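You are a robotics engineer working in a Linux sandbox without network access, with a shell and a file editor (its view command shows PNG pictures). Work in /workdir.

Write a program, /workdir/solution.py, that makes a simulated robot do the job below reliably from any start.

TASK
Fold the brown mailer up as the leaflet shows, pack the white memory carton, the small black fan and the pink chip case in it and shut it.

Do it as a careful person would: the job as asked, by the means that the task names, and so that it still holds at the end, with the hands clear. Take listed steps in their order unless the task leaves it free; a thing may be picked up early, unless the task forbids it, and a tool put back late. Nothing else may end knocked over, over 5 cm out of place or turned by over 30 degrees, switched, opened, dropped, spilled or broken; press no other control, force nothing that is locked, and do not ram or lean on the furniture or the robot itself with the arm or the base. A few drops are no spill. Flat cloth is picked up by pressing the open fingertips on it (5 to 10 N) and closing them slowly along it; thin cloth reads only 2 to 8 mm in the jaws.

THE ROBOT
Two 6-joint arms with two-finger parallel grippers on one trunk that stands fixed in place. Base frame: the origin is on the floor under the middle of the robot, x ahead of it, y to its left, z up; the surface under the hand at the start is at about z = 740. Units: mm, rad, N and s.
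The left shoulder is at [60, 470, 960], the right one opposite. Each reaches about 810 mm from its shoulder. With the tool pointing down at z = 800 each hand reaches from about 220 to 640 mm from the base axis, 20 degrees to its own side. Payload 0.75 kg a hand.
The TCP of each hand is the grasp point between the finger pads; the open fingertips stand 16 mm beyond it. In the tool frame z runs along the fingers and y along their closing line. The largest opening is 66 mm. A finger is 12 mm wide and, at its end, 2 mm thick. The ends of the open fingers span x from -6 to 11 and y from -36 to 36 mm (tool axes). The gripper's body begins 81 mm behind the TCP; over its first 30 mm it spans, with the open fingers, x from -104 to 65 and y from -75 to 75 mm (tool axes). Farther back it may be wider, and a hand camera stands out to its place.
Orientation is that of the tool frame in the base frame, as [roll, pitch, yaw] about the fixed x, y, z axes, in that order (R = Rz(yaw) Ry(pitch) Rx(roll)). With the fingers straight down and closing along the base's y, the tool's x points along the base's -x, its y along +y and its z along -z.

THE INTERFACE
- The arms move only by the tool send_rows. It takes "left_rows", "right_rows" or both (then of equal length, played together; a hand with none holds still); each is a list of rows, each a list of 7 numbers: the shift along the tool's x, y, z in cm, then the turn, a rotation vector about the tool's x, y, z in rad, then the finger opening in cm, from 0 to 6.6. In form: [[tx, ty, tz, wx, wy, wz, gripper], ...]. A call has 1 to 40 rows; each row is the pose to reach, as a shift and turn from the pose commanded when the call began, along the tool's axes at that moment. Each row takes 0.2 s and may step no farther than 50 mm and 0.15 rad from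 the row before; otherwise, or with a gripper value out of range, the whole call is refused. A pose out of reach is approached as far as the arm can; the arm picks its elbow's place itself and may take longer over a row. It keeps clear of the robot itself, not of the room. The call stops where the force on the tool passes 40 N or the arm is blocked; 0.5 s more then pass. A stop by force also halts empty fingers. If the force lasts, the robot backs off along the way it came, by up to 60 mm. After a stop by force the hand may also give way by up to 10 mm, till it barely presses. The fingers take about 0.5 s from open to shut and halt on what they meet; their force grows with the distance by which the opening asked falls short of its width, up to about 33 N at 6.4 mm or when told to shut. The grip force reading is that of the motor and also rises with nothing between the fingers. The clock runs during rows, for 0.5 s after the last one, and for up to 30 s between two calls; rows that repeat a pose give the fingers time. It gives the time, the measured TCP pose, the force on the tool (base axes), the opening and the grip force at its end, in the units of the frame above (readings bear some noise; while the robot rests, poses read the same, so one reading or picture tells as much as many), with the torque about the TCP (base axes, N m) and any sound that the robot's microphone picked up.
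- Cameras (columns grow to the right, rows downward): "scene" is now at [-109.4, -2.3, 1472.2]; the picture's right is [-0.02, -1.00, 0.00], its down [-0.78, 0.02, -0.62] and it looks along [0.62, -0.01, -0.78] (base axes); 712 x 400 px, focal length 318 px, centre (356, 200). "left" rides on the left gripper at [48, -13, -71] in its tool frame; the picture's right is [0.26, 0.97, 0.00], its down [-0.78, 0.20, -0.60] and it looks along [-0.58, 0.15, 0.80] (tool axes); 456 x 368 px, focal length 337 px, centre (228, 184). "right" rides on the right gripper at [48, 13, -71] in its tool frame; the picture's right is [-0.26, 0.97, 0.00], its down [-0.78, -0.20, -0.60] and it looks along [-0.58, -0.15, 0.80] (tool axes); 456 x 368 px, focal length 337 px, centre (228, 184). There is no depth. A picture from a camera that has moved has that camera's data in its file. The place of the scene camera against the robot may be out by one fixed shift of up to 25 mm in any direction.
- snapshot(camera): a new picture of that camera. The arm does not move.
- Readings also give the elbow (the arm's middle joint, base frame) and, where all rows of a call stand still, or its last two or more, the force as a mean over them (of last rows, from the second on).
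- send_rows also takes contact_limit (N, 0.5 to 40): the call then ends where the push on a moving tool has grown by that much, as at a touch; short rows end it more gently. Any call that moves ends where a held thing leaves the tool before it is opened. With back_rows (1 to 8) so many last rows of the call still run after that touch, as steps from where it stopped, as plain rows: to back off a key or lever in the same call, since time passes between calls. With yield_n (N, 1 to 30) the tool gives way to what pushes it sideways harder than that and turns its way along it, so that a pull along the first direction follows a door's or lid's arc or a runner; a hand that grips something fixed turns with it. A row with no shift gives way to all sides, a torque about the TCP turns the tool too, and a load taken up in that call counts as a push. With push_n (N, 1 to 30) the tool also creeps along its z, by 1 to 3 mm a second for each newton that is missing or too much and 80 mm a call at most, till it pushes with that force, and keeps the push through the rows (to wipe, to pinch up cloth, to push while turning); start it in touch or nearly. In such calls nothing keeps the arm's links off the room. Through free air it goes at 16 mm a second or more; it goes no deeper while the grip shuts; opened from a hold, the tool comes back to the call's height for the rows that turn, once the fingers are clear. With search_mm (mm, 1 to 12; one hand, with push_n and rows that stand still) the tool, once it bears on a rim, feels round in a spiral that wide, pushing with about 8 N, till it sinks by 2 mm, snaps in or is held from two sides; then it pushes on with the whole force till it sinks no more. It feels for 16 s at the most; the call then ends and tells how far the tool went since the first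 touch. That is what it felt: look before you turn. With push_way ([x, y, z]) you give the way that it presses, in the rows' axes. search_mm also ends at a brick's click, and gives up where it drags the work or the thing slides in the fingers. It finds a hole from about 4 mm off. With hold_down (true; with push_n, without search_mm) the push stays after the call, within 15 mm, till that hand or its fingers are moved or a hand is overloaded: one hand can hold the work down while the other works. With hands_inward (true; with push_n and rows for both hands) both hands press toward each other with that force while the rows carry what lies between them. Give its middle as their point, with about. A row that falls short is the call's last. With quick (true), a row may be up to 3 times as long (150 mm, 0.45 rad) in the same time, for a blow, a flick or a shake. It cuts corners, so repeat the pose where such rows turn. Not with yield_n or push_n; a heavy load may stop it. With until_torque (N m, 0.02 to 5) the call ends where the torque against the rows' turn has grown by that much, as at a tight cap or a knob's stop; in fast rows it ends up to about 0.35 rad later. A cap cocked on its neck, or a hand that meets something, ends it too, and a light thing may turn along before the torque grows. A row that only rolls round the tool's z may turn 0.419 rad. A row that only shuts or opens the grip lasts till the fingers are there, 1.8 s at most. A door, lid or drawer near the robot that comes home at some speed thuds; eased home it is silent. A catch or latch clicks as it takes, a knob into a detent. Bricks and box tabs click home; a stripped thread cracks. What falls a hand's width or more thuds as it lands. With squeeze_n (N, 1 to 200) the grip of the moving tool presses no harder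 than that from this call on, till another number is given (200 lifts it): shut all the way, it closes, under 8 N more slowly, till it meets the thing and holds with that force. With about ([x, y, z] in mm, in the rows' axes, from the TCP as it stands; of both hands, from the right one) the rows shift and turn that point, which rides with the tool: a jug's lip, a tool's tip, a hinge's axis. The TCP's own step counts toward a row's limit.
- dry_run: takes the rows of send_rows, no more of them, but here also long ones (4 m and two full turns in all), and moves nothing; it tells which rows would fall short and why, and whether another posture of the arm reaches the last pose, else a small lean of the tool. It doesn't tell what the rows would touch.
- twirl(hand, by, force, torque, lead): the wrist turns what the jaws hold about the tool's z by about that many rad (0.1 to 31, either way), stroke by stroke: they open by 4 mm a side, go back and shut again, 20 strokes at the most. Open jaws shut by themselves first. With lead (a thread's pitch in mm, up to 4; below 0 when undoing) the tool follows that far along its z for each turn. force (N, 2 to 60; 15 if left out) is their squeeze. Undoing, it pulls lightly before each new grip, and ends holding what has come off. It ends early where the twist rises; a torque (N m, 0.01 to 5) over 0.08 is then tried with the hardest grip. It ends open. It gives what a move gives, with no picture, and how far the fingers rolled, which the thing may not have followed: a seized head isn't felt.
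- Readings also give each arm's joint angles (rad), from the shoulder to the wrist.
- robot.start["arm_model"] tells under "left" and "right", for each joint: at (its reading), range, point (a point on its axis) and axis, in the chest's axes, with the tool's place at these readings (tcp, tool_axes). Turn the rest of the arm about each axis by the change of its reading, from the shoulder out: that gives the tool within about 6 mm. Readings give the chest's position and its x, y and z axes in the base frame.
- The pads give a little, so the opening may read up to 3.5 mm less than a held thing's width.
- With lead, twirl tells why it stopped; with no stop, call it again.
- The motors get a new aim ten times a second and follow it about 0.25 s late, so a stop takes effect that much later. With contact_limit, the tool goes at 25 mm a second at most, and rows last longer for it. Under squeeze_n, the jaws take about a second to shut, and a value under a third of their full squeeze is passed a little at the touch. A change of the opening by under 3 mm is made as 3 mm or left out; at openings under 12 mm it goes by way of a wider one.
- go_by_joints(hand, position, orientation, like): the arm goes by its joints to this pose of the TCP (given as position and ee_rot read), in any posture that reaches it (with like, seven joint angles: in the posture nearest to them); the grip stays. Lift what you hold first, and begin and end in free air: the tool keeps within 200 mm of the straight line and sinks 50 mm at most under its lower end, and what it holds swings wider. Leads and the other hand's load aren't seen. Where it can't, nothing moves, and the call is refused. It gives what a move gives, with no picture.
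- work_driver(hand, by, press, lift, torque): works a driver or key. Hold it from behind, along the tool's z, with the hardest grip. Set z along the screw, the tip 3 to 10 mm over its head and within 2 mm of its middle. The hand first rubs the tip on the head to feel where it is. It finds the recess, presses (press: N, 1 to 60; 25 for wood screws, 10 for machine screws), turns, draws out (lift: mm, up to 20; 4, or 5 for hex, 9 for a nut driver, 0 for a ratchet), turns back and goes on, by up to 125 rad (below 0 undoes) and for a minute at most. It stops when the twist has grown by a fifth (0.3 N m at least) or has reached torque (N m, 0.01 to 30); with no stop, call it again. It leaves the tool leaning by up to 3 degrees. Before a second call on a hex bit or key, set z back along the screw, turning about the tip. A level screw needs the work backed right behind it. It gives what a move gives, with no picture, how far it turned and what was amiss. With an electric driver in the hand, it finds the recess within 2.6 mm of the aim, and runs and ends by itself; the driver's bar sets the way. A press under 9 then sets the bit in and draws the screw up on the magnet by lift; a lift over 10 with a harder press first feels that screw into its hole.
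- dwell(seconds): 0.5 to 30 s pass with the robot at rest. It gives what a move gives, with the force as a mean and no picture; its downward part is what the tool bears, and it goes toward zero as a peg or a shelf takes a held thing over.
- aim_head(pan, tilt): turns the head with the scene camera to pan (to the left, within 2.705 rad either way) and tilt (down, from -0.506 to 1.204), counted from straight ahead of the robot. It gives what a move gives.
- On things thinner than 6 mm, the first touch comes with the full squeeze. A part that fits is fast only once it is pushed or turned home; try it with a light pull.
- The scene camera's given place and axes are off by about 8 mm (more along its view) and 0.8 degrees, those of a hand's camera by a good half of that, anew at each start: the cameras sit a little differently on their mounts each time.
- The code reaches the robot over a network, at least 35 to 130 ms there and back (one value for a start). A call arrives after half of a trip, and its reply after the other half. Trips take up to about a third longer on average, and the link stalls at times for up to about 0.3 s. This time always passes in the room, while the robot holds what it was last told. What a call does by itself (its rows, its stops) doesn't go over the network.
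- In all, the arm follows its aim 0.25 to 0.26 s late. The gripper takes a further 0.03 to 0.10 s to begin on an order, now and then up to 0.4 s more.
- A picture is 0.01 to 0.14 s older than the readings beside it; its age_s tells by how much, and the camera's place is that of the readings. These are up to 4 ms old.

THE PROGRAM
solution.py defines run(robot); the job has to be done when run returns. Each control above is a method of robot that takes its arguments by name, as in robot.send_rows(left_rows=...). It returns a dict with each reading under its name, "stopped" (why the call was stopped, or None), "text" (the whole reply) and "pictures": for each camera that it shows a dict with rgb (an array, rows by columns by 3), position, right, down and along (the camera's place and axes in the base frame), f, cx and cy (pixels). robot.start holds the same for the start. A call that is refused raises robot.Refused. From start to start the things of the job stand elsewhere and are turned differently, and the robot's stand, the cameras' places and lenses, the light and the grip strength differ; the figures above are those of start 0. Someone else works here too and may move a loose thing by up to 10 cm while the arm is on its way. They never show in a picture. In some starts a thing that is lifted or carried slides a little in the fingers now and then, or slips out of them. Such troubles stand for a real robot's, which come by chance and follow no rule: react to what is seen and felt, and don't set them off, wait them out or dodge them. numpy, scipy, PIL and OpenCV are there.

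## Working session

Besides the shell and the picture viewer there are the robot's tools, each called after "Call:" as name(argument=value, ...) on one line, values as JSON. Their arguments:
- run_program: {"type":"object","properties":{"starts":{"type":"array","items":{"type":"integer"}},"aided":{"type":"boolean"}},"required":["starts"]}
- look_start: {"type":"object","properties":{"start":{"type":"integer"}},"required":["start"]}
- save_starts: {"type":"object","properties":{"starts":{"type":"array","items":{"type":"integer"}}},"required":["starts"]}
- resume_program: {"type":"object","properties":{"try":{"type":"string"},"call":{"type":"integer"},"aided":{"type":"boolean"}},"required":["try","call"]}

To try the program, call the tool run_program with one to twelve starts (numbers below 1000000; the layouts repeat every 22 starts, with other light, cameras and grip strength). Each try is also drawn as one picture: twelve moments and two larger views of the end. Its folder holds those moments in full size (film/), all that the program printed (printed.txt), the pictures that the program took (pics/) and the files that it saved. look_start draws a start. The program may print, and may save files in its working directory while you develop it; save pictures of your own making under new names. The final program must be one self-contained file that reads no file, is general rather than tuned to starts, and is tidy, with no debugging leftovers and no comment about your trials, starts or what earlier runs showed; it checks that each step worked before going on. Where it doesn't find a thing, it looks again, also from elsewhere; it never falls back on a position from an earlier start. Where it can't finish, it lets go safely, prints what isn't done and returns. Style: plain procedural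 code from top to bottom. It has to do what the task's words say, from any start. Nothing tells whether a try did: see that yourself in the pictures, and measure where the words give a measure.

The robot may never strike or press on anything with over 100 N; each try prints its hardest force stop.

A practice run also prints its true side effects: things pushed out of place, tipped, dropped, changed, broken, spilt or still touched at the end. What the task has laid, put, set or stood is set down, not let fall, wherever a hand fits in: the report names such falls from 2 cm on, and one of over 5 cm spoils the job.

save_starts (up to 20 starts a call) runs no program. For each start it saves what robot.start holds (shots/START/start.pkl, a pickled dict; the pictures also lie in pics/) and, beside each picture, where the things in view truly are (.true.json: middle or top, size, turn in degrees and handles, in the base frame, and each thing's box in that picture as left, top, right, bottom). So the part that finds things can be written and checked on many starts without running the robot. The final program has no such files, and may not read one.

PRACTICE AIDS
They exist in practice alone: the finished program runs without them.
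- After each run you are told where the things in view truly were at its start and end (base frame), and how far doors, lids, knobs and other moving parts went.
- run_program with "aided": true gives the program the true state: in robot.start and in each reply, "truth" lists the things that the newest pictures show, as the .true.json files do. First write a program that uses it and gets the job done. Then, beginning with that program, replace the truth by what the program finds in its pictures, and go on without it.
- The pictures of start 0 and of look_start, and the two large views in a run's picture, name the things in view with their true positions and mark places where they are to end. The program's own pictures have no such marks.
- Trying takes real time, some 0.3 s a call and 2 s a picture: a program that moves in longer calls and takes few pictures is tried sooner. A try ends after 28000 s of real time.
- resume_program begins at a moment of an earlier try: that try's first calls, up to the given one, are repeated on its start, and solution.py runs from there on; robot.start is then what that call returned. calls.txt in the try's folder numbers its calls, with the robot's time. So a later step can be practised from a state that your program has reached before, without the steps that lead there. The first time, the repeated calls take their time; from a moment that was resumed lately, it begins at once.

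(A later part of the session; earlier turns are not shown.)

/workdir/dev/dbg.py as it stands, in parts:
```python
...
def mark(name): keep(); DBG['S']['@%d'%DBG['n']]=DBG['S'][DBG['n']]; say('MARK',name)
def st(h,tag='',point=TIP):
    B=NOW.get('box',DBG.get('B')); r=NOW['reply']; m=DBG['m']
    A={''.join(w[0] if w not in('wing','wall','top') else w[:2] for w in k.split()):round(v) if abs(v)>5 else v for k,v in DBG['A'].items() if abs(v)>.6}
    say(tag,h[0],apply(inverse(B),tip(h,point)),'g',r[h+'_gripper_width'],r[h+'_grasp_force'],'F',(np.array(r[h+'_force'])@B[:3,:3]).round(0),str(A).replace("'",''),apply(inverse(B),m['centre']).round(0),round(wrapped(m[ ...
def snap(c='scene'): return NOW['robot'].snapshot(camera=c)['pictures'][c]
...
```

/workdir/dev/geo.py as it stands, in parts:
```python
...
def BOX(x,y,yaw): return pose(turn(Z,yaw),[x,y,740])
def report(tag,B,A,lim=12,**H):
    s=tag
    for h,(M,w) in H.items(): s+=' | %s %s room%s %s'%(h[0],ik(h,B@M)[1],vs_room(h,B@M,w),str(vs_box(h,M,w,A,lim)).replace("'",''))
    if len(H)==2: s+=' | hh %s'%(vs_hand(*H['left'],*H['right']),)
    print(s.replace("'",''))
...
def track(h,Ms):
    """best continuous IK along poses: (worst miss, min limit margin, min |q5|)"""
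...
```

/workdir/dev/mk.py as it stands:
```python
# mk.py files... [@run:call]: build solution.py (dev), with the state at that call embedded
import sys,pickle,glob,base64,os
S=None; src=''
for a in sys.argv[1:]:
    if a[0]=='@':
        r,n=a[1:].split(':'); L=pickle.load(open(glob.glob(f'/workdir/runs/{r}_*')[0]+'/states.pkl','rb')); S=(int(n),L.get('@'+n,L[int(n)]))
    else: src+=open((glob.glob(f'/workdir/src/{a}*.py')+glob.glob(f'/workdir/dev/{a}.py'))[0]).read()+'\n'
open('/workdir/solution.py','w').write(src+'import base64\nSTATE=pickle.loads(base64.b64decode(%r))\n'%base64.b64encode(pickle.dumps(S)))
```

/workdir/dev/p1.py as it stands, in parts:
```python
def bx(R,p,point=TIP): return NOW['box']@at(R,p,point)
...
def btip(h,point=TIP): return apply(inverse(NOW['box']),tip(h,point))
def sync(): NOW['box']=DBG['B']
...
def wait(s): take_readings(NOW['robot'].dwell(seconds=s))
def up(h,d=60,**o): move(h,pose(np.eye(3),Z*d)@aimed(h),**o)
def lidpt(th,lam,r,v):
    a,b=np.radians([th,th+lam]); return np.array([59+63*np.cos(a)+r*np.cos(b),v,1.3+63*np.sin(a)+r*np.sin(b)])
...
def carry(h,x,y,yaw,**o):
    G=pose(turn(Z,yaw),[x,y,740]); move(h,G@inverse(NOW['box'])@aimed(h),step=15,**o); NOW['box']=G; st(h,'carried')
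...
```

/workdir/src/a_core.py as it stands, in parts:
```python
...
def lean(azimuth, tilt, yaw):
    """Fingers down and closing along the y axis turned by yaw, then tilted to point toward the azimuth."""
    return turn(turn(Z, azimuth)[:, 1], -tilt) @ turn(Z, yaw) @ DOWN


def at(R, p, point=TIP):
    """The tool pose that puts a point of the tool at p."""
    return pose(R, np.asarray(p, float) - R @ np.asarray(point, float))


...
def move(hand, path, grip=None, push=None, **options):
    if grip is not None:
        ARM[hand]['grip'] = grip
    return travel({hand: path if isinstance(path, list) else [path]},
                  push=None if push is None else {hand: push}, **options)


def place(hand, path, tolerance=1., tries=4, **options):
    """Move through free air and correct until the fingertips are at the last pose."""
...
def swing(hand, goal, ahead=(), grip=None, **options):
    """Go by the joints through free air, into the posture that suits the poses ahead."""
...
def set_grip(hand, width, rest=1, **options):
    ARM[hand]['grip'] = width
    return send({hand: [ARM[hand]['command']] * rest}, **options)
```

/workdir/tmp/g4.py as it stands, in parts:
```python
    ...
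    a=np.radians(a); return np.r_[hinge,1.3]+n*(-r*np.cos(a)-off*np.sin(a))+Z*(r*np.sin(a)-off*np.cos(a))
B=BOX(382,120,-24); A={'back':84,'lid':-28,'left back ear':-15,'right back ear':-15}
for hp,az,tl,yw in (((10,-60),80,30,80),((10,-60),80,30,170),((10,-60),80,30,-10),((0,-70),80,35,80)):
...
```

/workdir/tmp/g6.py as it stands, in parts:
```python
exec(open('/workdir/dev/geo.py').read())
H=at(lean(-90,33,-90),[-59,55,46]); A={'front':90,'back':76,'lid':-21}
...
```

```bash
cd /workdir && cat dev/geo.py && cat dev/e14.py dev/e15.py dev/e16.py && ./o 050 && ls runs/050_start6 runs/050_start6/pics runs/050_start6/film start0 start0/pics
```

```text
# offline clearance / reach tool
import sys,pickle,itertools
exec(open('/workdir/src/a_core.py').read()); exec(open('/workdir/src/b_mailer.py').read())
from scipy.spatial import ConvexHull
np.set_printoptions(precision=1,suppress=True,linewidth=200)
connect(None,pickle.load(open('/workdir/shots/6/start.pkl','rb')))
def boxv(x,y,z): return list(itertools.product(x,y,z))
def parts(h,w):
    s=-1 if h=='left' else 1; P={}
    for n,k in (('f+',1),('f-',-1)):
        P[n]=[(x,k*(w/2+y),z) for xs,ys,z in (((-2,8),(0,2.5),16),((-27,24),(3,24),-46)) for x in xs for y in ys]
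        P['c'+n]=boxv((-25,20),(k*(w/2+3),k*(w/2+25)),(-46,-81))
    P['body']=boxv((-34,24),(-75,75),(-78,-115)); P['motor']=boxv((-30,25),(-27,27),(-115,-215))
    P['cube']=boxv((20,63),(13*s-12,13*s+12),(-60,-86)); P['hous']=boxv((-104,-30),(-28,28),(-82,-138))
    return {k:np.array(v,float) for k,v in P.items()}
_c={}
def hulls(h,w):
    if (h,w) not in _c:
        r={}
        for k,v in parts(h,w).items():
            H=ConvexHull(v); pts=[]
            for t in H.simplices:
                a,b,c=v[t]; n=int(max(np.linalg.norm(a-b),np.linalg.norm(a-c),np.linalg.norm(b-c))/7)+1
                pts+=[a+(b-a)*i/n+(c-a)*j/n for i in range(n+1) for j in range(n+1-i)]
            r[k]=(H.equations,np.unique(np.round(pts,0),axis=0),v,H.simplices)
        _c[h,w]=r
    return _c[h,w]
def sd(eq,p): return (p@eq[:,:3].T+eq[:,3]).max(1)
PP={}
for n,(_,_,_,o) in PANELS.items():
    o=np.array(o,np.float32); g=[(u,v) for u in np.arange(o[:,0].min(),o[:,0].max(),4) for v in np.arange(o[:,1].min(),o[:,1].max(),4) if cv2.pointPolygonTest(o,(float(u),float(v)),False)>0]
    for a,b in zip(o,np.roll(o,-1,0)): g+=[a+(b-a)*t for t in np.linspace(0,1,int(np.linalg.norm(b-a)/2)+2)]
    PP[n]=np.c_[np.array(g),np.full(len(g),1.3)]
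def vs_box(h,M,w,A,lim=12):
    F=folded(A); I=inverse(M); out=[]
    for n in PP:
        p=apply(I@F[n],PP[n]); d,k=min((sd(e[0],p).min()-1.3,k) for k,e in hulls(h,w).items())
        if d<lim: out.append((round(d),k,n))
    return sorted(out)
def vs_hand(Ml,wl,Mr,wr):
    T=inverse(Ml)@Mr
    return min((round(sd(a[0],apply(T,b[1])).min()),ka,kb) for ka,a in hulls('left',wl).items() for kb,b in hulls('right',wr).items())
def vs_room(h,M,w):
    p=np.vstack([apply(M,e[1]) for k,e in hulls(h,w).items() if k[0]!='f']); 
    return round(np.maximum(p[:,0]-180,p[:,2]-833).min()), round(p[:,2].min()-740)
def ik(h,M,q=None):
    best=None
    az=np.arctan2(M[1,3]-470*SIDES[h],M[0,3]-60)
    seeds=[q] if q is not None else [ARM[h]['q']+[0,.4,0,a,0,b] for a in (0,) for b in (0,1.2,-1.2)]
    for s in seeds:
        r=solve(h,M,np.array(s,float)); 
        if best is None or r[1]<best[1]-.1: best=r
    q,m=best; lo,hi=ARM[h]['range'].T; mg=np.minimum(q-lo,hi-q)
    return q,'miss%.0f'%m if m>.5 else 'ok q%d:%.2f'%(mg.argmin()+1,mg.min())
def BOX(x,y,yaw): return pose(turn(Z,yaw),[x,y,740])
def report(tag,B,A,lim=12,**H):
    s=tag
    for h,(M,w) in H.items(): s+=' | %s %s room%s %s'%(h[0],ik(h,B@M)[1],vs_room(h,B@M,w),str(vs_box(h,M,w,A,lim)).replace("'",''))
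    if len(H)==2: s+=' | hh %s'%(vs_hand(*H['left'],*H['right']),)
    print(s.replace("'",''))
def draw(A,views=((180,50),(180,90),(90,5),(180,5)),size=300,**H):
    F=folded(A); polys=[(apply(F[n],np.c_[np.array(o),np.full(len(o),1.3)]),(90,150,200)) for n,(_,_,_,o) in PANELS.items()]
    for h,(M,w) in H.items():
        for k,e in hulls(h,w).items(): polys+=[(apply(M,e[2][t]),(200,120,120) if h=='left' else (120,200,120)) for t in e[3]]
    ims=[]
    for az,el in views:
        d=-(turn(Z,az)@turn(Y,-el))[:,0]; r=unit(np.cross(d,Z)) if el<89 else turn(Z,az)[:,1]; dn=np.cross(d,r); im=np.full((size,size,3),255,np.uint8); s=size/520
        for p,c in sorted(polys,key=lambda pc:-(pc[0]@d).mean()):
            n=np.cross(p[1]-p[0],p[2]-p[0]); k=.55+.45*abs(unit(n+1e-9)@unit([.3,.5,.8])); q=(np.c_[(p-[30,0,80])@r,(p-[30,0,80])@dn]*s+size/2).round().astype(np.int32)
            cv2.fillPoly(im,[q],tuple(int(k*x) for x in c))
            if c[0]==90: cv2.polylines(im,[q],True,(0,0,0))
        ims.append(im)
    return np.hstack(ims)
def low_finger(R,w=66): return np.array([3,-np.sign(R[2,1])*w/2,16])
def track(h,Ms):
    """best continuous IK along poses: (worst miss, min limit margin, min |q5|)"""
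    best=None
    for b in (0,1.5,-1.5):
        q=ARM[h]['q']+[0,.4,0,0,0,b]; q=solve(h,Ms[0],q)[0]; miss=0; mg=9; s=9; lo,hi=ARM[h]['range'].T
        for M in Ms:
            q,m=solve(h,M,q); miss=max(miss,m); mg=min(mg,np.minimum(q-lo,hi-q).min()); s=min(s,abs(q[4]))
        r=(round(miss),round(mg,2),round(s,2))
        if best is None or (r[0],-r[1])<(best[0],-best[1]): best=r
    return best
def main(robot):
    sync(); h='left'; g='right'; r=86
    R=lean(55,30,55); move(g,[bx(R,[-28,-30,15]),bx(R,[-70,-110,70])])
    carry(h,372,170,-10); sync()
    p=[-80,-40,2.6]; az,t=radial(g,p,30); R=lean(az,t,az); press(g,R,p,15,0,high=50)
    def L(b):
        c,s=turn(Z,b)[:2,0]; return bx(lean(180,np.interp(b,[0,60],[0,8]),90),[-59+178*c+np.interp(b,[0,60],[0,12]),48,178*s+89])
    for A in ((8,16),(24,32),(40,48),(56,64)):
        move(h,[L(b) for b in A],step=12); st(h,A[-1])
    mark('lifted'); snap(); wait(5); st(h,'dwelt')
    up(g,10); move(g,bx(R,[-110,-80,70])); st(h,'free')
    move(h,[L(b) for b in (48,32,16,0)],step=15); st(h,'down'); sync(); mark('down'); snap()
    p=[-20,-45,2.6]; az,t=radial(g,p,30); R=lean(az,t,az); press(g,R,p,20,66,high=70)
    def P(a):
        ab=np.interp(a,[10,60,110,150],[90,78,78,76]); lag=np.interp(a,[10,80,105,130],[0,11,11,8])
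        return bx(lean(180,90-ab+lag,90),lidpt(a,ab-a,r,48))
    move(h,[P(a) for a in range(5,96,15)]+[P(104)],step=12,push=bv([-3,0,0])); st(h,104)
    move(h,P(120),step=12,push=bv([-3,0,-4])); st(h,120)
    move(g,[bx(R,np.array(p)+[0,-5,20]),bx(R,[-40,-120,80]),bx(R,[-70,-170,130])]); st(h,'free')
    move(h,[P(a) for a in (135,145,150)],step=10,push=-Z*6); st(h,150)
    wait(10); st(h,'dwelt')
    R=lean(180,12,90); move(h,[P(a) for a in (140,120)]+[bx(R,lidpt(100,-22,r,48))],step=15); st(h,'back'); sync()
    carry(h,400,170,-20); mark('carried')
    set_grip(h,66,rest=2); st(h,'open'); p=btip(h); R=lean(0,0,90)
    move(h,[bx(R,p+[15,30,10]),bx(R,[p[0]+15,170,p[2]+10]),bx(R,[-60,200,170])]); st(h,'off'); sync(); mark('off'); snap(); st(h)
def main(robot):
    sync(); h='left'; g='right'; v=55
    carry(h,420,180,-3)
    set_grip(h,66,rest=2); st(h,'open'); p=btip(h); R=lean(0,0,90)
    move(h,[bx(R,p+[15,30,10]),bx(R,[p[0]+15,170,p[2]+10]),bx(R,[-60,200,170])]); sync(); st(h,'off'); mark('off')
    def F(a,r,z=2,side=0):
        c,s=turn(Z,a)[:2,0]; return bx(turn(Y,a-90)@lean(-90,side,-90),[-59-r*c,v,1.3+z+r*s])
    R=lean(0,32,-90); c,s=turn(Z,32)[:2,0]; E=np.array([-59-63*c,v,1.3+63*s]); n=np.array([np.cos(np.radians(32)),0,np.sin(np.radians(32))])
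    G=lambda d: bx(R,E+n*(4-d*.1)+R[:,2]*d)
    swing(h,G(-70),[G(15),F(120,35)],grip=44); place(h,[G(-15),G(19)],tolerance=2); st(h,'in'); mark('in')
    set_grip(h,0,squeeze_n=200,rest=2); st(h,'shut')
    up(h,24,step=8); st(h,'up'); sync(); r=44
    for A in ((65,),(80,95),(110,120)):
        move(h,[F(a,r) for a in A],step=12); st(h,A[-1])
    wait(10); st(h,'dwelt')
    move(h,[F(a,r) for a in (105,90)],step=15); st(h,'back'); mark('back')
    move(h,[F(90,r,0,s) for s in (10,20,33)],step=15,push=-Z*4); st(h,'turned'); sync()
    carry(h,385,160,-28); sync(); mark('held'); snap()
def main(robot):
    sync(); h='right'
    for wall,R in (('front',lean(85,28,150)),('back',lean(70,36,150))):
        a=DBG['A'][wall+' wall']; P=lambda e,**k: bx(R,earpt(wall,h,e,a=a,**k))
        if wall=='front': swing(h,P(0,off=22,r=75,z=90),[P(0),P(150)],grip=0)
        else: move(h,P(0,off=20,r=80,z=40))
        place(h,P(0,off=20),tolerance=3); st(h,'at')
        for A in ((0,20,40,60),(80,100),(120,135),(150,),(160,)):
            move(h,[P(e) for e in A],step=12); st(h,A[-1])
        wait(10); st(h,'dwelt'); snap(h)
        move(h,[P(e,off=12) for e in (140,120,100,80,60)]+[P(60,off=25,r=70)],step=20); st(h,'back'); mark(wall); snap(); snap(h)
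/workdir/runs/050_start6
106 tilted l [-56.5  60.9  68.8] g 2.2 31.1 F [ 0. -1. -4.] {fwa: 84, lowa: 2.1, lwato: 2.8, bwa: 65, rfe: 102, liwa: 2.4, rbe: 88} [-2.  1. 25.] 0 9
108 under r [  23.6 -210.8   14.9] g 65.9 0.1 F [ 0. -7.  2.] {fwa: 84, lowa: 2.1, rbe: 88, rfe: 102, lwato: 2.8, bwa: 65, liwa: 2.4} [-1.  2. 26.] 0 9
108 MARK under
110 flat l [-55.4  57.6  47.4] g 2.6 31.5 F [ 2.  7. 26.] {riwa: 4.1, rwato: 4.7, fwa: 92, rowa: 9, rbe: 88, lowa: 0.8, rfe: 102, rlwi: -1.3, bwa: 65, liwa: 1.3} [-3.  4.  2.] 0 0
111 20 r [  22.8 -205.2   35.4] g 65.9 0.1 F [ 1. -1. -5.] {riwa: 7, rwato: 8, fwa: 92, rowa: 15, rbe: 88, lowa: 0.8, rfe: 102, rlwi: -1.3, bwa: 65, liwa: 1.3} [-3.  4.  2.] 0 0
112 36 r [  23.1 -190.    61.5] g 65.9 0.1 F [ 0. -3. -5.] {riwa: 9, fwa: 92, rwato: 10, rowa: 26, rbe: 88, lowa: 0.8, rfe: 102, rlwi: -1.3, bwa: 65, liwa: 1.3} [-3.  4.  2.] 0 0
113 60 r [  23.3 -153.4   91.1] g 65.9 0.1 F [ -2. -11.   1.] {riwa: 7, fwa: 92, rwato: 8, rbe: 88, rowa: 52, lowa: 0.8, rlwi: -1.3, rfe: 102, bwa: 65, liwa: 1.3} [-3.  4.  2.] 0 0
114 90 r [  22.9 -100.   100.1] g 65.9 0.1 F [ -1. -12.   1.] {riwa: 5, fwa: 92, rwato: 6, rbe: 88, rowa: 85, lowa: 0.8, rlwi: -1.3, rfe: 102, l: -23, bwa: 65} [-3.  4.  2.] 0 0
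115 97 r [ 22.8 -88.   98.9] g 65.9 0.1 F [ -1. -15.   1.] {riwa: 7, fwa: 92, rwato: 9, rbe: 92, rowa: 91, lowa: 0.8, rlwi: -1.3, rfe: 102, l: -23, bwa: 65} [-3.  4.  2.] 0 0
115 MARK raised
118 off r [  23.6 -220.3   85.7] g 65.9 0.1 F [ 1.  8. -5.] {riwa: 1.4, fwa: 91, rwato: 1.4, lowa: 0.8, rowa: 50, rbe: 88, rlwi: -1.3, bwa: 65, rfe: 102} [-2.  4.  2.] 0 0
118 MARK off
runs/050_start6:
calls.txt
film
film.png
out.txt
pics
printed.txt
solution.py
states.pkl

runs/050_start6/film:
00_153s.png
01_162s.png
02_180s.png
03_191s.png
04_203s.png
05_215s.png
06_215s.png
07_217s.png
08_233s.png
09_233s.png
10_236s.png
11_236s.png

runs/050_start6/pics:
143_scene.json
143_scene.png
145_right.json
145_right.png
154_scene.json
154_scene.png
156_scene.json
156_scene.png

start0:
pics

start0/pics:
000_left.json
000_left.png
000_right.json
000_right.png
000_scene.json
000_scene.png
```

View /workdir/runs/050_start6/film.png

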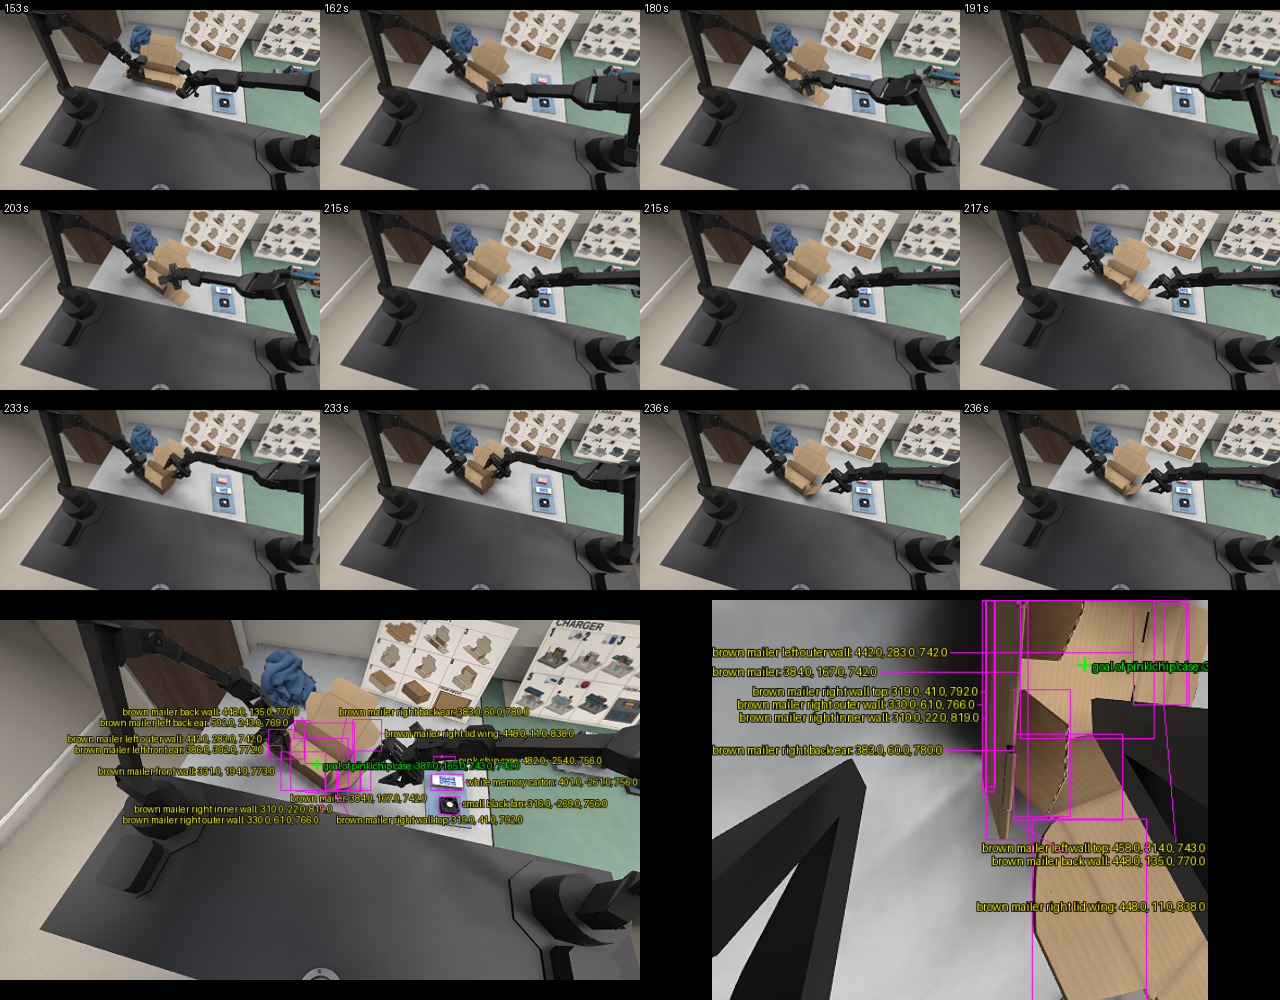

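View /workdir/start0/pics/000_scene.png

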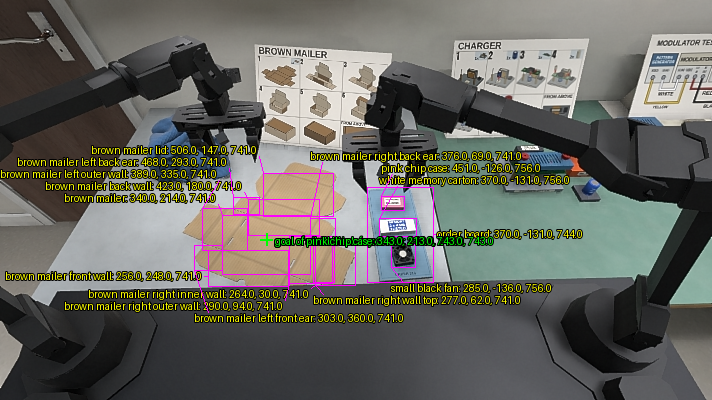

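```bash
cd /workdir
cat > tmp/g7.py <<'E'
exec(open('/workdir/dev/geo.py').read())
B=BOX(345,100,0)
L=at(lean(-90,33,-90),[-59,55,46])
for yaw in (0,180):
  R=lean(0,0,yaw); t=np.array([3,33*np.sign(R[1,1]),16])
  P=[(-200,90),(-135,108),(-80,104),(-52,70),(-62,28)]
  print(yaw,track('right',[B@at(R,[0,v,z],t) for v,z in P]))
  for (v,z),A in zip(P,({'right outer':50},{'right outer':75},{'right outer':90,'right top':30},{'right outer':90,'right top':90},{'right outer':90,'right top':90,'right inner':60})):
    report(str((v,z)),B,{'front':90,'back':80,'lid':-23,'right front ear':95,'right back ear':90,**A},left=(L,2),right=(at(R,[0,v,z],t),66))
E
python3 tmp/g7.py | sed 's/| l.*| r/| r/'
```

```text
0 (0, np.float64(0.29), np.float64(1.02))
(-200, 90) | r ok q2:0.76 room(105, 152) [(9, f+, right inner)] | hh (143, hous, f+)
(-135, 108) | r ok q2:0.63 room(105, 170) [(-4, f+, right inner)] | hh (97, hous, f+)
(-80, 104) | r ok q2:0.46 room(105, 166) [(1, f+, right inner)] | hh (54, hous, body)
(-52, 70) | r ok q2:0.31 room(105, 132) [(4, f+, right inner)] | hh (21, hous, body)
(-62, 28) | r ok q2:0.29 room(105, 90) [(1, hous, lid), (1, hous, right wing), (4, f+, right inner)] | hh (44, hous, body)
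180 (0, np.float64(0.31), np.float64(1.01))
(-200, 90) | r ok q2:0.77 room(95, 152) [(9, f-, right inner)] | hh (143, hous, f-)
(-135, 108) | r ok q2:0.64 room(113, 170) [(-4, f-, right inner)] | hh (97, hous, f-)
(-80, 104) | r ok q2:0.47 room(109, 166) [(1, f-, right inner)] | hh (54, hous, body)
(-52, 70) | r ok q2:0.33 room(75, 132) [(4, f-, right inner)] | hh (21, hous, body)
(-62, 28) | r ok q2:0.31 room(58, 90) [(4, f-, right inner)] | hh (44, hous, body)
```

```bash
cd /workdir && cat > dev/e18.py <<'E'
def main(robot):
    sync(); h='right'; g='left'; s=-1
    move(h,bx(lean(112,40,22),[25,-300,150]))
    carry(g,345,100,0); sync(); mark('carried')
    R=lean(0,0,180); k=-s*np.sign(R[1,1])
    def A(v,z,w=66): return bx(R,[0,s*v,z],[3,k*w/2,16])
    swing(h,A(230,120),[A(62,28)],grip=66); place(h,A(215,88),tolerance=3); t=[3,k*33,16]; st(h,'at',t); mark('at')
    for P in (((180,100),(150,108)),((120,110),(100,108)),((80,104),),((62,92),),((54,76),),((52,56),)):
        move(h,[A(*p) for p in P],step=12); st(h,P[-1],t)
    mark('over'); snap(h)
    for v,z,w in ((54,50,54),(58,36,46),(68,28,34),(80,26,22)):
        move(h,A(v,z,w),grip=w,step=10,rest=2); st(h,(v,z,w),[3,k*w/2,16])
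    mark('down'); snap(h)
    move(h,bx(R,[0,s*95,26]),grip=0,rest=3); st(h,'shut'); mark('shut'); snap(h)
    set_grip(h,40,rest=3); st(h,'open'); up(h,70); st(h,'up'); snap(h); snap()
E
python3 dev/mk.py a_ b_ dbg p1 e18 @050:118
```

```text
(no output)
```

Call:
resume_program(try="050_start6", call=118, aided=true)

```text
start 6: the program ran to its end; ended at 272 s after 25 calls; force stops 0; side effects: mailer front is still touched; picture: runs/051_start6/film.png
truly, at the start (base frame, mm): brown mailer middle [341.0, 49.0, 741.0], turned -77.0 degrees; white memory carton middle [401.0, -261.0, 756.0], turned -85.0 degrees; brown mailer inside top [345.0, 50.0, 743.0], turned -77.0 degrees; small black fan middle [316.0, -269.0, 756.0], turned -81.0 degrees; pink chip case middle [482.0, -254.0, 756.0], turned -90.0 degrees; brown mailer front wall middle [253.0, 29.0, 741.0], turned to 0.0 degrees (shut 90.0, open 0.0); brown mailer left front ear middle [227.0, 148.0, 741.0], turned to -0.0 degrees (shut 90.0, open 0.0); brown mailer left outer wall middle [312.0, 176.0, 741.0], turned to -0.0 degrees (shut 90.0, open 0.0); brown mailer right front ear middle [280.0, -89.0, 741.0], turned to -0.0 degrees (shut 90.0, open 0.0); order board middle [401.0, -261.0, 744.0], turned -85.0 degrees; brown mailer back wall middle [429.0, 69.0, 741.0], turned to -0.0 degrees (shut 90.0, open 0.0); brown mailer right outer wall middle [369.0, -78.0, 741.0], turned to -0.0 degrees (shut 90.0, open 0.0); brown mailer left wall top middle [305.0, 210.0, 741.0], turned to 0.0 degrees (shut 90.0, open 0.0); brown mailer left back ear middle [401.0, 187.0, 741.0], turned to 0.0 degrees (shut 90.0, open 0.0); brown mailer right wall top middle [377.0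, -112.0, 741.0], turned to 0.0 degrees (shut 90.0, open 0.0); brown mailer left inner wall middle [297.0, 243.0, 741.0], turned to 0.0 degrees (shut 90.0, open 0.0)
truly, at the end (base frame, mm): brown mailer middle [348.0, 98.0, 743.0], turned -90.0 degrees; white memory carton middle [401.0, -261.0, 756.0], turned -85.0 degrees; brown mailer inside top [352.0, 98.0, 744.0], turned -90.0 degrees; small black fan middle [316.0, -269.0, 756.0], turned -81.0 degrees; pink chip case middle [482.0, -254.0, 756.0], turned -90.0 degrees; brown mailer right inner wall middle [348.0, -18.0, 819.0], turned to 60.3 degrees (shut 90.0, open 0.0); brown mailer left front ear middle [289.0, 220.0, 774.0], turned to 0.2 degrees (shut 90.0, open 0.0); brown mailer front wall middle [288.0, 98.0, 774.0], turned to 88.1 degrees (shut 90.0, open 0.0); brown mailer right wall top middle [348.0, -40.0, 794.0], turned to 25.8 degrees (shut 90.0, open 0.0); brown mailer right front ear middle [313.0, 9.0, 773.0], turned to 101.7 degrees (shut 90.0, open 0.0); brown mailer right outer wall middle [348.0, -20.0, 767.0], turned to 51.7 degrees (shut 90.0, open 0.0); brown mailer right lid wing middle [476.0, -14.0, 837.0], turned to -1.2 degrees (shut 90.0, open 0.0); brown mailer back wall middle [420.0, 98.0, 771.0], turned to 65.7 degrees (shut 90.0, open 0.0); brown mailer lid middle [476.0, 97.0, 838.0], turned to -23.6 degrees (shut 90.0, open 0.0); brown mailer left inner wall middle [350.0, 297.0, 747.0], turned to 1.2 degrees (shut 90.0, open 0.0); brown mailer left lid wing middle [477.0, 207.0, 839.0], turned to 1.0 degrees (shut 90.0, open 0.0)
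truly, parts that move: brown mailer front wall turns from 90 (shut) to 0 (open) degrees: 0 at the start, 0 to 92 on the way, 88.1 at the end; brown mailer left front ear turns from 90 (shut) to 0 (open) degrees: -0 at the start, -0 to 0.2 on the way, 0.2 at the end; brown mailer left outer wall turns from 90 (shut) to 0 (open) degrees: -0 at the start, -0 to 2.1 on the way, 0.6 at the end; brown mailer right front ear turns from 90 (shut) to 0 (open) degrees: -0 at the start, -0 to 108.1 on the way, 101.7 at the end; brown mailer back wall turns from 90 (shut) to 0 (open) degrees: -0 at the start, -0 to 65.8 on the way, 65.7 at the end; brown mailer right outer wall turns from 90 (shut) to 0 (open) degrees: -0 at the start, -0 to 90.9 on the way, 51.7 at the end; brown mailer left wall top turns from 90 (shut) to 0 (open) degrees: 0 at the start, 0 to 2.8 on the way, 1.2 at the end; brown mailer left back ear turns from 90 (shut) to 0 (open) degrees: 0 at the start, -0.6 to 0 on the way, -0.5 at the end
```

```bash
cd /workdir && ./o
```

```text
/workdir/runs/051_start6
120 carried l [-53.   50.4  47.4] g 2.2 31.4 F [ 6. -3. -3.] {fwa: 89, lowa: 0.7, riwa: 1.4, lwato: 1.2, bwa: 66, rfe: 102, rwato: 1.3, liwa: 1.2, rowa: 49, rbe: 88} [7. 1. 1.] 1 0
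120 MARK carried
125 at r [  -2.1 -214.7   86.7] g 65.9 0.1 F [-5. -6. -1.] {fwa: 89, riwa: 1.3, lowa: 0.7, rwato: 1.3, lwato: 1.2, bwa: 66, rowa: 49, rfe: 102, liwa: 1.2} [-1.  0.  2.] 0 0
125 MARK at
126 (150, 108) r [   2.4 -151.6  113.8] g 65.5 0.0 F [ -6. -11.   6.] {riwa: 14, fwa: 89, rwato: 14, rowa: 53, lwato: 1.2, rbe: 88, rfe: 102, bwa: 66, rlwi: -1.2} [0. 1. 2.] 1 0
127 (100, 108) r [   0.9 -101.6  110. ] g 65.9 0.1 F [ -6. -11.   1.] {riwa: 11, rwato: 13, fwa: 89, rowa: 82, rbe: 88, rfe: 102, lwato: 1.2, rlwi: -1.2, bwa: 66} [0. 1. 2.] 1 0
128 (80, 104) r [  1.2 -81.3 104.8] g 65.9 0.1 F [ -7. -11.   0.] {riwa: 12, rwato: 15, fwa: 89, rowa: 91, rfe: 102, rbe: 92, lwato: 1.2, rlwi: -1.2, bwa: 66} [0. 1. 2.] 1 0
129 (62, 92) r [  1.2 -64.9  92.4] g 65.5 0.0 F [ -9. -15.  -0.] {riwa: 18, rwato: 37, fwa: 89, rowa: 91, rfe: 102, rbe: 96, rlwi: -1.2, lwato: 1.2, bwa: 66} [0. 1. 2.] 1 0
130 (54, 76) r [  2.2 -55.5  78.7] g 65.5 0.1 F [ -8. -15.   2.] {rwato: 54, riwa: 23, rowa: 91, fwa: 89, rfe: 104, rbe: 100, rlwi: -1.2, bwa: 66, lwato: 1.2} [0. 1. 2.] 1 0
131 (52, 56) r [  3.5 -52.8  60.9] g 65.9 0.1 F [ -4. -10.   6.] {rwato: 40, riwa: 65, rowa: 91, rfe: 108, rbe: 97, fwa: 89, bwa: 66, lwato: 1.2, rlwi: -1.2} [0. 1. 2.] 1 0
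131 MARK over
133 (54, 50, 54) r [  2.9 -52.2  56.6] g 53.6 0.0 F [ -7. -14.   5.] {rwato: 35, riwa: 75, rowa: 90, rfe: 102, fwa: 89, bwa: 65, rlwi: -1.2, l: -24, liwa: 1.2, llwi: 1.0} [-1.  1.  2.] 1 0
134 (58, 36, 46) r [  2.9 -53.   50.4] g 45.5 0.1 F [-1. -1. 12.] {riwa: 90, rwato: 28, rowa: 91, rfe: 102, fwa: 88, bwa: 65, rlwi: -1.2, l: -24, liwa: 1.2, llwi: 1.0} [-1.  1.  2.] 0 0
135 (68, 28, 34) r [  3.6 -61.   50.3] g 38.9 16.5 F [4. 8. 8.] {riwa: 103, rwato: 18, rowa: 90, rfe: 102, fwa: 88, bwa: 65, rlwi: -1.2, l: -24, liwa: 1.2, llwi: 1.0} [-1.  1.  2.] 1 0
136 (80, 26, 22) r [  3.6 -68.9  50.8] g 36.3 31.3 F [ 3. 10.  7.] {rwato: 15, riwa: 108, rowa: 90, rfe: 102, fwa: 88, bwa: 66, rlwi: -1.2, l: -24, liwa: 1.2, llwi: 1.0} [-1.  2.  2.] 1 0
136 MARK down
138 shut r [  2.6 -81.1  50.4] g 35.9 30.5 F [ 7. 16.  7.] {rwato: 15, riwa: 108, rowa: 90, rfe: 102, fwa: 88, bwa: 66, rlwi: -1.2, l: -24, liwa: 1.2} [-1.  1.  2.] 0 1
138 MARK shut
140 open r [  2.4 -81.8  50.4] g 40.7 3.1 F [ 5. 14.  5.] {riwa: 102, rwato: 19, rowa: 89, rfe: 102, fwa: 88, bwa: 66, rlwi: -1.2, l: -24, liwa: 1.2} [-2.  0.  3.] 0 1
141 up r [  1.2 -96.4  97.3] g 40.0 0.1 F [-2. -2. -4.] {riwa: 60, fwa: 88, rwato: 26, rfe: 102, rowa: 52, rlwi: -1.2, bwa: 66, l: -24, liwa: 1.2} [-4. -3.  3.] -1 1
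```

```bash
cd /workdir && cat dev/mont.py; ls runs/051_start6/pics; python3 dev/mont.py 051 right 0.8 4
```

```text
import cv2,numpy as np,sys,glob
# usage: mont.py run cam scale cols [names...]
run=sorted(glob.glob(f'/workdir/runs/{sys.argv[1]}*'))[0]; cam=sys.argv[2]; sc=float(sys.argv[3]); cols=int(sys.argv[4])
fs=sorted(glob.glob(f'{run}/pics/*_{cam}.png'))[1:]
if len(sys.argv)>5: fs=eval('fs['+sys.argv[5]+']') if ':' in sys.argv[5] else [fs[int(i)] for i in sys.argv[5].split(',')]
ims=[]
for f in fs:
    im=cv2.imread(f)
    if 'scene' in f:
        x0,y0,x1,y1=map(int,(sys.argv[6] if len(sys.argv)>6 else '150,80,450,320').split(',')); im=im[y0:y1,x0:x1]
    else: im=im[::-1,::-1]
    im=(255*(im/255.)**0.7).astype(np.uint8)
    im=cv2.resize(im,None,fx=sc,fy=sc,interpolation=cv2.INTER_CUBIC if sc>1 else cv2.INTER_AREA)
    cv2.putText(im,f.split('/')[-1][:-4],(4,14),0,0.5,(0,255,255),1); ims.append(im)
H=max(i.shape[0] for i in ims);W=max(i.shape[1] for i in ims)
ims=[np.pad(i,((0,H-i.shape[0]),(0,W-i.shape[1]),(0,0))) for i in ims]
while len(ims)%cols: ims.append(np.zeros_like(ims[0]))
cv2.imwrite('/workdir/tmp/a.png',np.vstack([np.hstack(ims[i:i+cols]) for i in range(0,len(ims),cols)]))
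173_right.json
173_right.png
178_right.json
178_right.png
181_right.json
181_right.png
184_right.json
184_right.png
185_scene.json
185_scene.png
```

View /workdir/tmp/a.png

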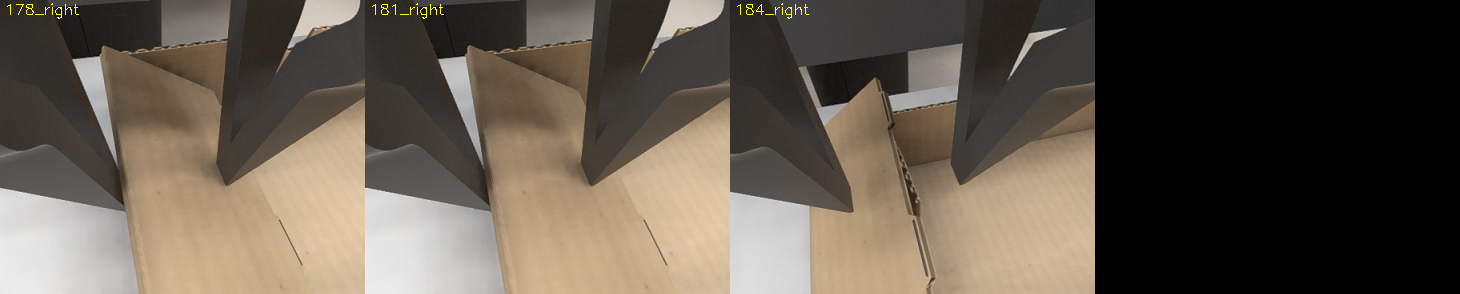

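```bash
cd /workdir
W=150 ./o 049 | sed -n 9,30p; W=170 ./o 046; grep -n "def main" -A40 runs/040_start6/solution.py | grep -v STATE | cut -c1-260 | head -40; cat dev/e10.py
```

```text
84 60 r [ -77.9 -139.3   43.6] g 0.0 23.5 F [ 1. -7.  3.] {fwa: 90, lowa: 0.7, bwa: 75} [ 0. -1.  1.] 0 0 right hand out of reach, approached as far a
85 100 r [-24.3 -98.8  32.4] g 0.0 23.7 F [ -1. -13.   1.] {rfe: 91, fwa: 90, lowa: 0.7, bwa: 75, rlwi: -1.3} [1. 0. 1.] 0 0
86 135 r [-26.9 -75.9  32.6] g 0.0 23.1 F [  0. -14.   2.] {rfe: 135, fwa: 90, lowa: 0.7, bwa: 75, rlwi: -1.3} [1. 0. 1.] 0 0
87 150 r [-29.6 -68.7  32.7] g 0.0 23.7 F [  3. -18.   3.] {rfe: 143, fwa: 90, lowa: 0.7, bwa: 75, rlwi: -1.3} [0. 0. 1.] -1 0
88 160 r [-32.9 -63.1  33.3] g 0.0 23.7 F [  3. -17.   3.] {rfe: 166, fwa: 90, lowa: 0.7, bwa: 75} [-1. -0.  1.] -2 0
89 dwelt r [-34.9 -61.6  33.1] g 0.0 23.8 F [ 2. -8.  2.] {rfe: 170, fwa: 90, lowa: 0.7, bwa: 75} [-0. -1.  1.] -2 0
91 back r [ -14.2 -149.4   33.2] g 0.0 23.3 F [-1.  6. -4.] {fwa: 90, rfe: 102, lowa: 0.7, rlwi: -1.3, bwa: 75} [-0. -1.  1.] -2 0
91 MARK front
95 at r [  85.3 -133.9   25.1] g 0.0 23.5 F [  0. -12.   3.] {rbe: 8, fwa: 90, rlwi: -1.3, lowa: 0.7, rfe: 102, bwa: 75} [-0. -1.  1.] -2 0
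96 60 r [  40.9 -124.4   36.7] g 0.0 24.0 F [  2. -11.   2.] {rbe: 45, fwa: 90, rlwi: -1.3, rfe: 102, lowa: 0.7, bwa: 89} [-0. -1.  2.] -2 0
97 100 r [ 29.5 -99.1  39.9] g 0.0 23.4 F [  1. -12.   3.] {rbe: 94, rfe: 102, fwa: 90, rlwi: -1.3, bwa: 88, l: -22} [-0. -1.  2.] -2 0
98 135 r [ 31.5 -76.1  39.9] g 0.0 24.0 F [ -0. -13.   3.] {rbe: 126, rfe: 102, fwa: 90, bwa: 74, rlwi: -1.3, l: -23} [-0. -1.  1.] -2 0
99 150 r [ 36.6 -66.9  38.1] g 0.0 23.4 F [ -2. -12.   3.] {rbe: 137, fwa: 90, rfe: 102, bwa: 66, rlwi: -1.3, l: -23} [-0. -1.  1.] -2 0
100 160 r [ 41.2 -62.6  37.8] g 0.0 23.6 F [ -1. -13.   3.] {rbe: 146, fwa: 90, rfe: 102, bwa: 64, rlwi: -1.3, l: -23} [-0. -1.  1.] -2 0
101 dwelt r [ 42.1 -61.2  37.3] g 0.0 23.9 F [ 0. -6.  2.] {rbe: 148, fwa: 90, bwa: 64, rfe: 102, rlwi: -1.3, l: -23} [-0. -1.  1.] -2 0
103 back r [  18.4 -150.    44.4] g 0.0 23.5 F [ 0.  8. -5.] {fwa: 90, rbe: 88, rfe: 102, rlwi: -1.3, bwa: 64} [-0. -1.  1.] -2 0
103 MARK back
/workdir/runs/046_start6
33 carried l [121.   48.6  96.9] g 1.9 31.0 F [-8.  2.  1.] {tf: 1.4, llwi: 1.3, l: 84, bwa: 4.5} [-5. -3.  1.] 1 0
39 pressed r [-78.9 -43.5   5.2] g 0.0 23.8 F [ -3. -14.  21.] {tf: 1.4, llwi: 1.3, l: 84, bwa: 4.4} [ 0. -0.  2.] 0 0
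40 16 l [117.8  50.7 137.7] g 1.9 31.1 F [ 2.  1. -6.] {fwa: 12, tf: 1.4, llwi: 1.3, l: 70, rowa: 1.6, bwa: 7} [-1.  1. 14.] 0 12
41 32 l [101.1  51.3 182.2] g 1.9 31.0 F [ 3. -0. -4.] {fwa: 27, tf: 1.4, llwi: 1.3, l: 53, rowa: 1.9, bwa: 8} [-7.  1. 29.] 1 27
42 48 l [ 72.8  51.9 220.4] g 2.2 31.0 F [14. -5.  1.] {fwa: 43, tf: 1.4, llwi: 1.2, l: 38, rowa: 2.2, bwa: 6} [-16.   1.  42.] 1 43
43 64 l [ 35.6  52.2 248.8] g 2.2 31.3 F [11. -5.  2.] {fwa: 58, tf: 1.4, llwi: 1.2, l: 24, rowa: 2.2, bwa: 3.8} [-30.   1.  52.] 1 59
43 MARK lifted
45 dwelt l [ 34.9  52.3 249.5] g 2.2 30.9 F [10. -3.  1.] {fwa: 59, tf: 1.4, llwi: 1.2, l: 24, rowa: 2.2, bwa: 3.0} [-31.   2.  53.] 1 60
47 free l [ 33.1  51.4 250.1] g 1.9 31.2 F [ 7. -3.  1.] {tf: 1.4, llwi: 1.2, rowa: -1.4, l: 32, fwa: 33, bwa: 0.7} [-57.  -1.  66.] 1 50
48 down l [120.7  50.1  91.5] g 1.9 30.8 F [ 3.  1. 12.] {tf: 1.3, llwi: 1.2, l: 88, fwa: 32} [-6.  0.  2.] 0 0
48 MARK down
55 pressed r [-19.7 -48.2   5.3] g 65.9 0.0 F [-2. -7. 21.] {tf: 1.3, llwi: 1.2, l: 88, fwa: 32} [0. 0. 1.] 0 0
56 104 l [ 64.2  50.8 149.5] g 3.0 30.6 F [17. -5.  1.] {tf: -2.3, llwi: 1.2, l: -31, fwa: 32, bwa: 106} [-1. -0.  1.] 1 0
57 120 l [ 54.   51.3 148.9] g 3.0 30.8 F [20. -5.  8.] {tf: -2.1, llwi: 1.2, l: -33, fwa: 32, bwa: 112, rlwi: -12} [-1.  1.  1.] 1 0
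58 free l [ 48.8  49.8 147.3] g 1.9 31.1 F [ 7. -2.  5.] {tf: -1.5, llwi: 1.2, l: -36, rlwi: -1.4, bwa: 108} [-22.  -0.   2.] 1 0
59 150 l [ 29.5  49.7 124.7] g 2.2 30.5 F [ 9. -3. 16.] {tf: -1.5, llwi: 1.2, l: -74, rlwi: -1.4, bwa: 139, lbe: -4.3, rbe: -4.3} [-22.  -0.   1.] 1 0
60 dwelt l [ 27.3  49.5 123.1] g 2.2 30.7 F [ 1.  1. 10.] {tf: -1.5, llwi: 1.2, l: -76, rlwi: -1.4, lbe: -11, bwa: 142, rbe: -11} [-22.  -0.   1.] 1 0
61 back l [ 67.   49.2 151.3] g 2.2 30.6 F [ 9. -5.  3.] {tf: -1.5, llwi: 1.2, l: -14, bwa: 88, rlwi: -1.4, lbe: -0.7, rbe: -0.7} [-20.  -1.   1.] 1 0
62 carried l [ 87.5  48.2 150.4] g 1.9 30.7 F [-16.   3.   1.] {tf: -1.5, llwi: 1.2, l: -0.8, bwa: 76, lbe: -0.7, rlwi: -1.4, rbe: -0.7} [-13.  -0.   2.] -1 0
62 MARK carried
63 open l [ 88.2  51.4 148.2] g 65.9 0.1 F [-15.   3.  -1.] {llwi: 1.2, tf: -0.7, l: -17, bwa: 79, lbe: -0.7, rlwi: -1.4, rbe: -0.7} [-13.  -0.   1.] 0 0
64 off l [-60.7 202.6 166.1] g 65.9 0.0 F [ 8.  0. -0.] {rbe: -0.7, rlwi: -1.4, llwi: 1.2, lbe: -0.7} [-13.   1.   1.] 0 0
64 MARK off
65  l [-47.7 202.  166.1] g 65.9 0.0 F [ 8.  0. -0.] {rbe: -0.7, rlwi: -1.4, llwi: 1.2, lbe: -0.7} [0. 0. 1.] 0 0
395:def main(robot):
396-    sync(); h='left'; r=86
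397-    set_grip(h,20,rest=2); move(h,bx(lean(0,0,90),[121,48,96])); set_grip(h,0,rest=2); st(h,'pinched'); mark('pinched')
398-    def P(a):
399-        ab=np.interp(a,[10,60],[90,78]); lag=np.interp(a,[10,80,105,130],[0,11,11,3])
400-        return bx(lean(180,90-ab+lag,90),lidpt(a,ab-a,r,48))
401-    for A in ((20,30,40),(50,60,70),(80,90),(100,),(110,),(120,)):
402-        move(h,[P(a) for a in A],step=10,push=bv(3*np.array([-np.sin(np.radians(A[-1])),0,np.cos(np.radians(A[-1]))]))); st(h,A[-1])
403-    mark('120'); snap()
404-    R=lean(55,30,55); move('right',[bx(R,[-28,-30,15]),bx(R,[-70,-110,70])]); st(h,'free')
405-    for A in ((130,),(140,),(148,)):
406-        move(h,[P(a) for a in A],step=10,push=-Z*5); st(h,A[-1])
407-    mark('148'); wait(10); st(h,'dwelt'); snap()
408-    move(h,[P(a) for a in (130,110)]+[bx(lean(180,20,90),lidpt(95,-25,r,48))],step=15); st(h,'back')
409-    set_grip(h,66,rest=2); st(h,'open'); move(h,aimed(h)@pose(np.eye(3),-Z*100)); st(h,'off'); mark('off'); snap()
410-
411-import base64
def main(robot):
    offs(); sync(); h='left'
    R=lean(199,4,109); t=low_finger(R); n=turn(Z,199)[:,0]
    p=btip(h,t)*[1,1,0]; set_grip(h,24,squeeze_n=10,rest=3); st(h,'closed',low_finger(R,ARM[h]['width'])); mark('closed')
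    t=low_finger(R,24); p=p+21*n
    Rf=lambda a: lean(199,min(25,4+1.5*a),109)
    def P(a):
        r=np.interp(a,[0,10,35,75],[p[0]-59,p[0]-59,140,140]); c,s=turn(Z,a)[:2,0]
        return bx(Rf(a),[59+r*c,np.interp(a,[0,10,35],[p[1],p[1],110]),p[2]+r*s],t)
    for A in ((3,6,9),(12,15),(18,21),(24,27),(30,33),(36,39),(42,45)):
        move(h,[P(a) for a in A],step=5,rest=0); st(h,A[-1],low_finger(Rf(A[-1]),ARM[h]['width']))
        if DBG['A']['back wall']+DBG['A']['lid']<3: break
    mark('up'); snap()
```

```bash
cd /workdir && cat > dev/e19.py <<'E'
def main(robot):
    sync(); h='left'; r=86
    def P(a):
        ab=np.interp(a,[110,130,160],[78,85,105]); lag=np.interp(a,[105,130],[11,6])
        return bx(lean(180,90-ab+lag,90),lidpt(a,ab-a,r,48))
    move(h,[P(a) for a in (120,135,145)],step=10,push=-Z*6); st(h,145)
    for a in (155,163):
        move(h,P(a),step=10,push=-Z*10); st(h,a)
    mark('down')
    for s in (5,5,10,10): wait(s); st(h,'dwelt')
    R=lean(180,12,90); move(h,[P(a) for a in (150,135,120)]+[bx(R,lidpt(105,-22,r,48))],step=15); st(h,'back'); sync()
    carry(h,420,180,-3); mark('carried')
    set_grip(h,66,rest=2); st(h,'open'); p=btip(h); R=lean(0,0,90)
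    move(h,[bx(R,p+[15,30,10]),bx(R,[p[0]+15,170,p[2]+10]),bx(R,[-60,200,170])]); sync(); wait(5); st(h,'off'); mark('off'); snap()
E
python3 dev/mk.py a_ b_ dbg p1 e19 @046:58
```

```text
(no output)
```

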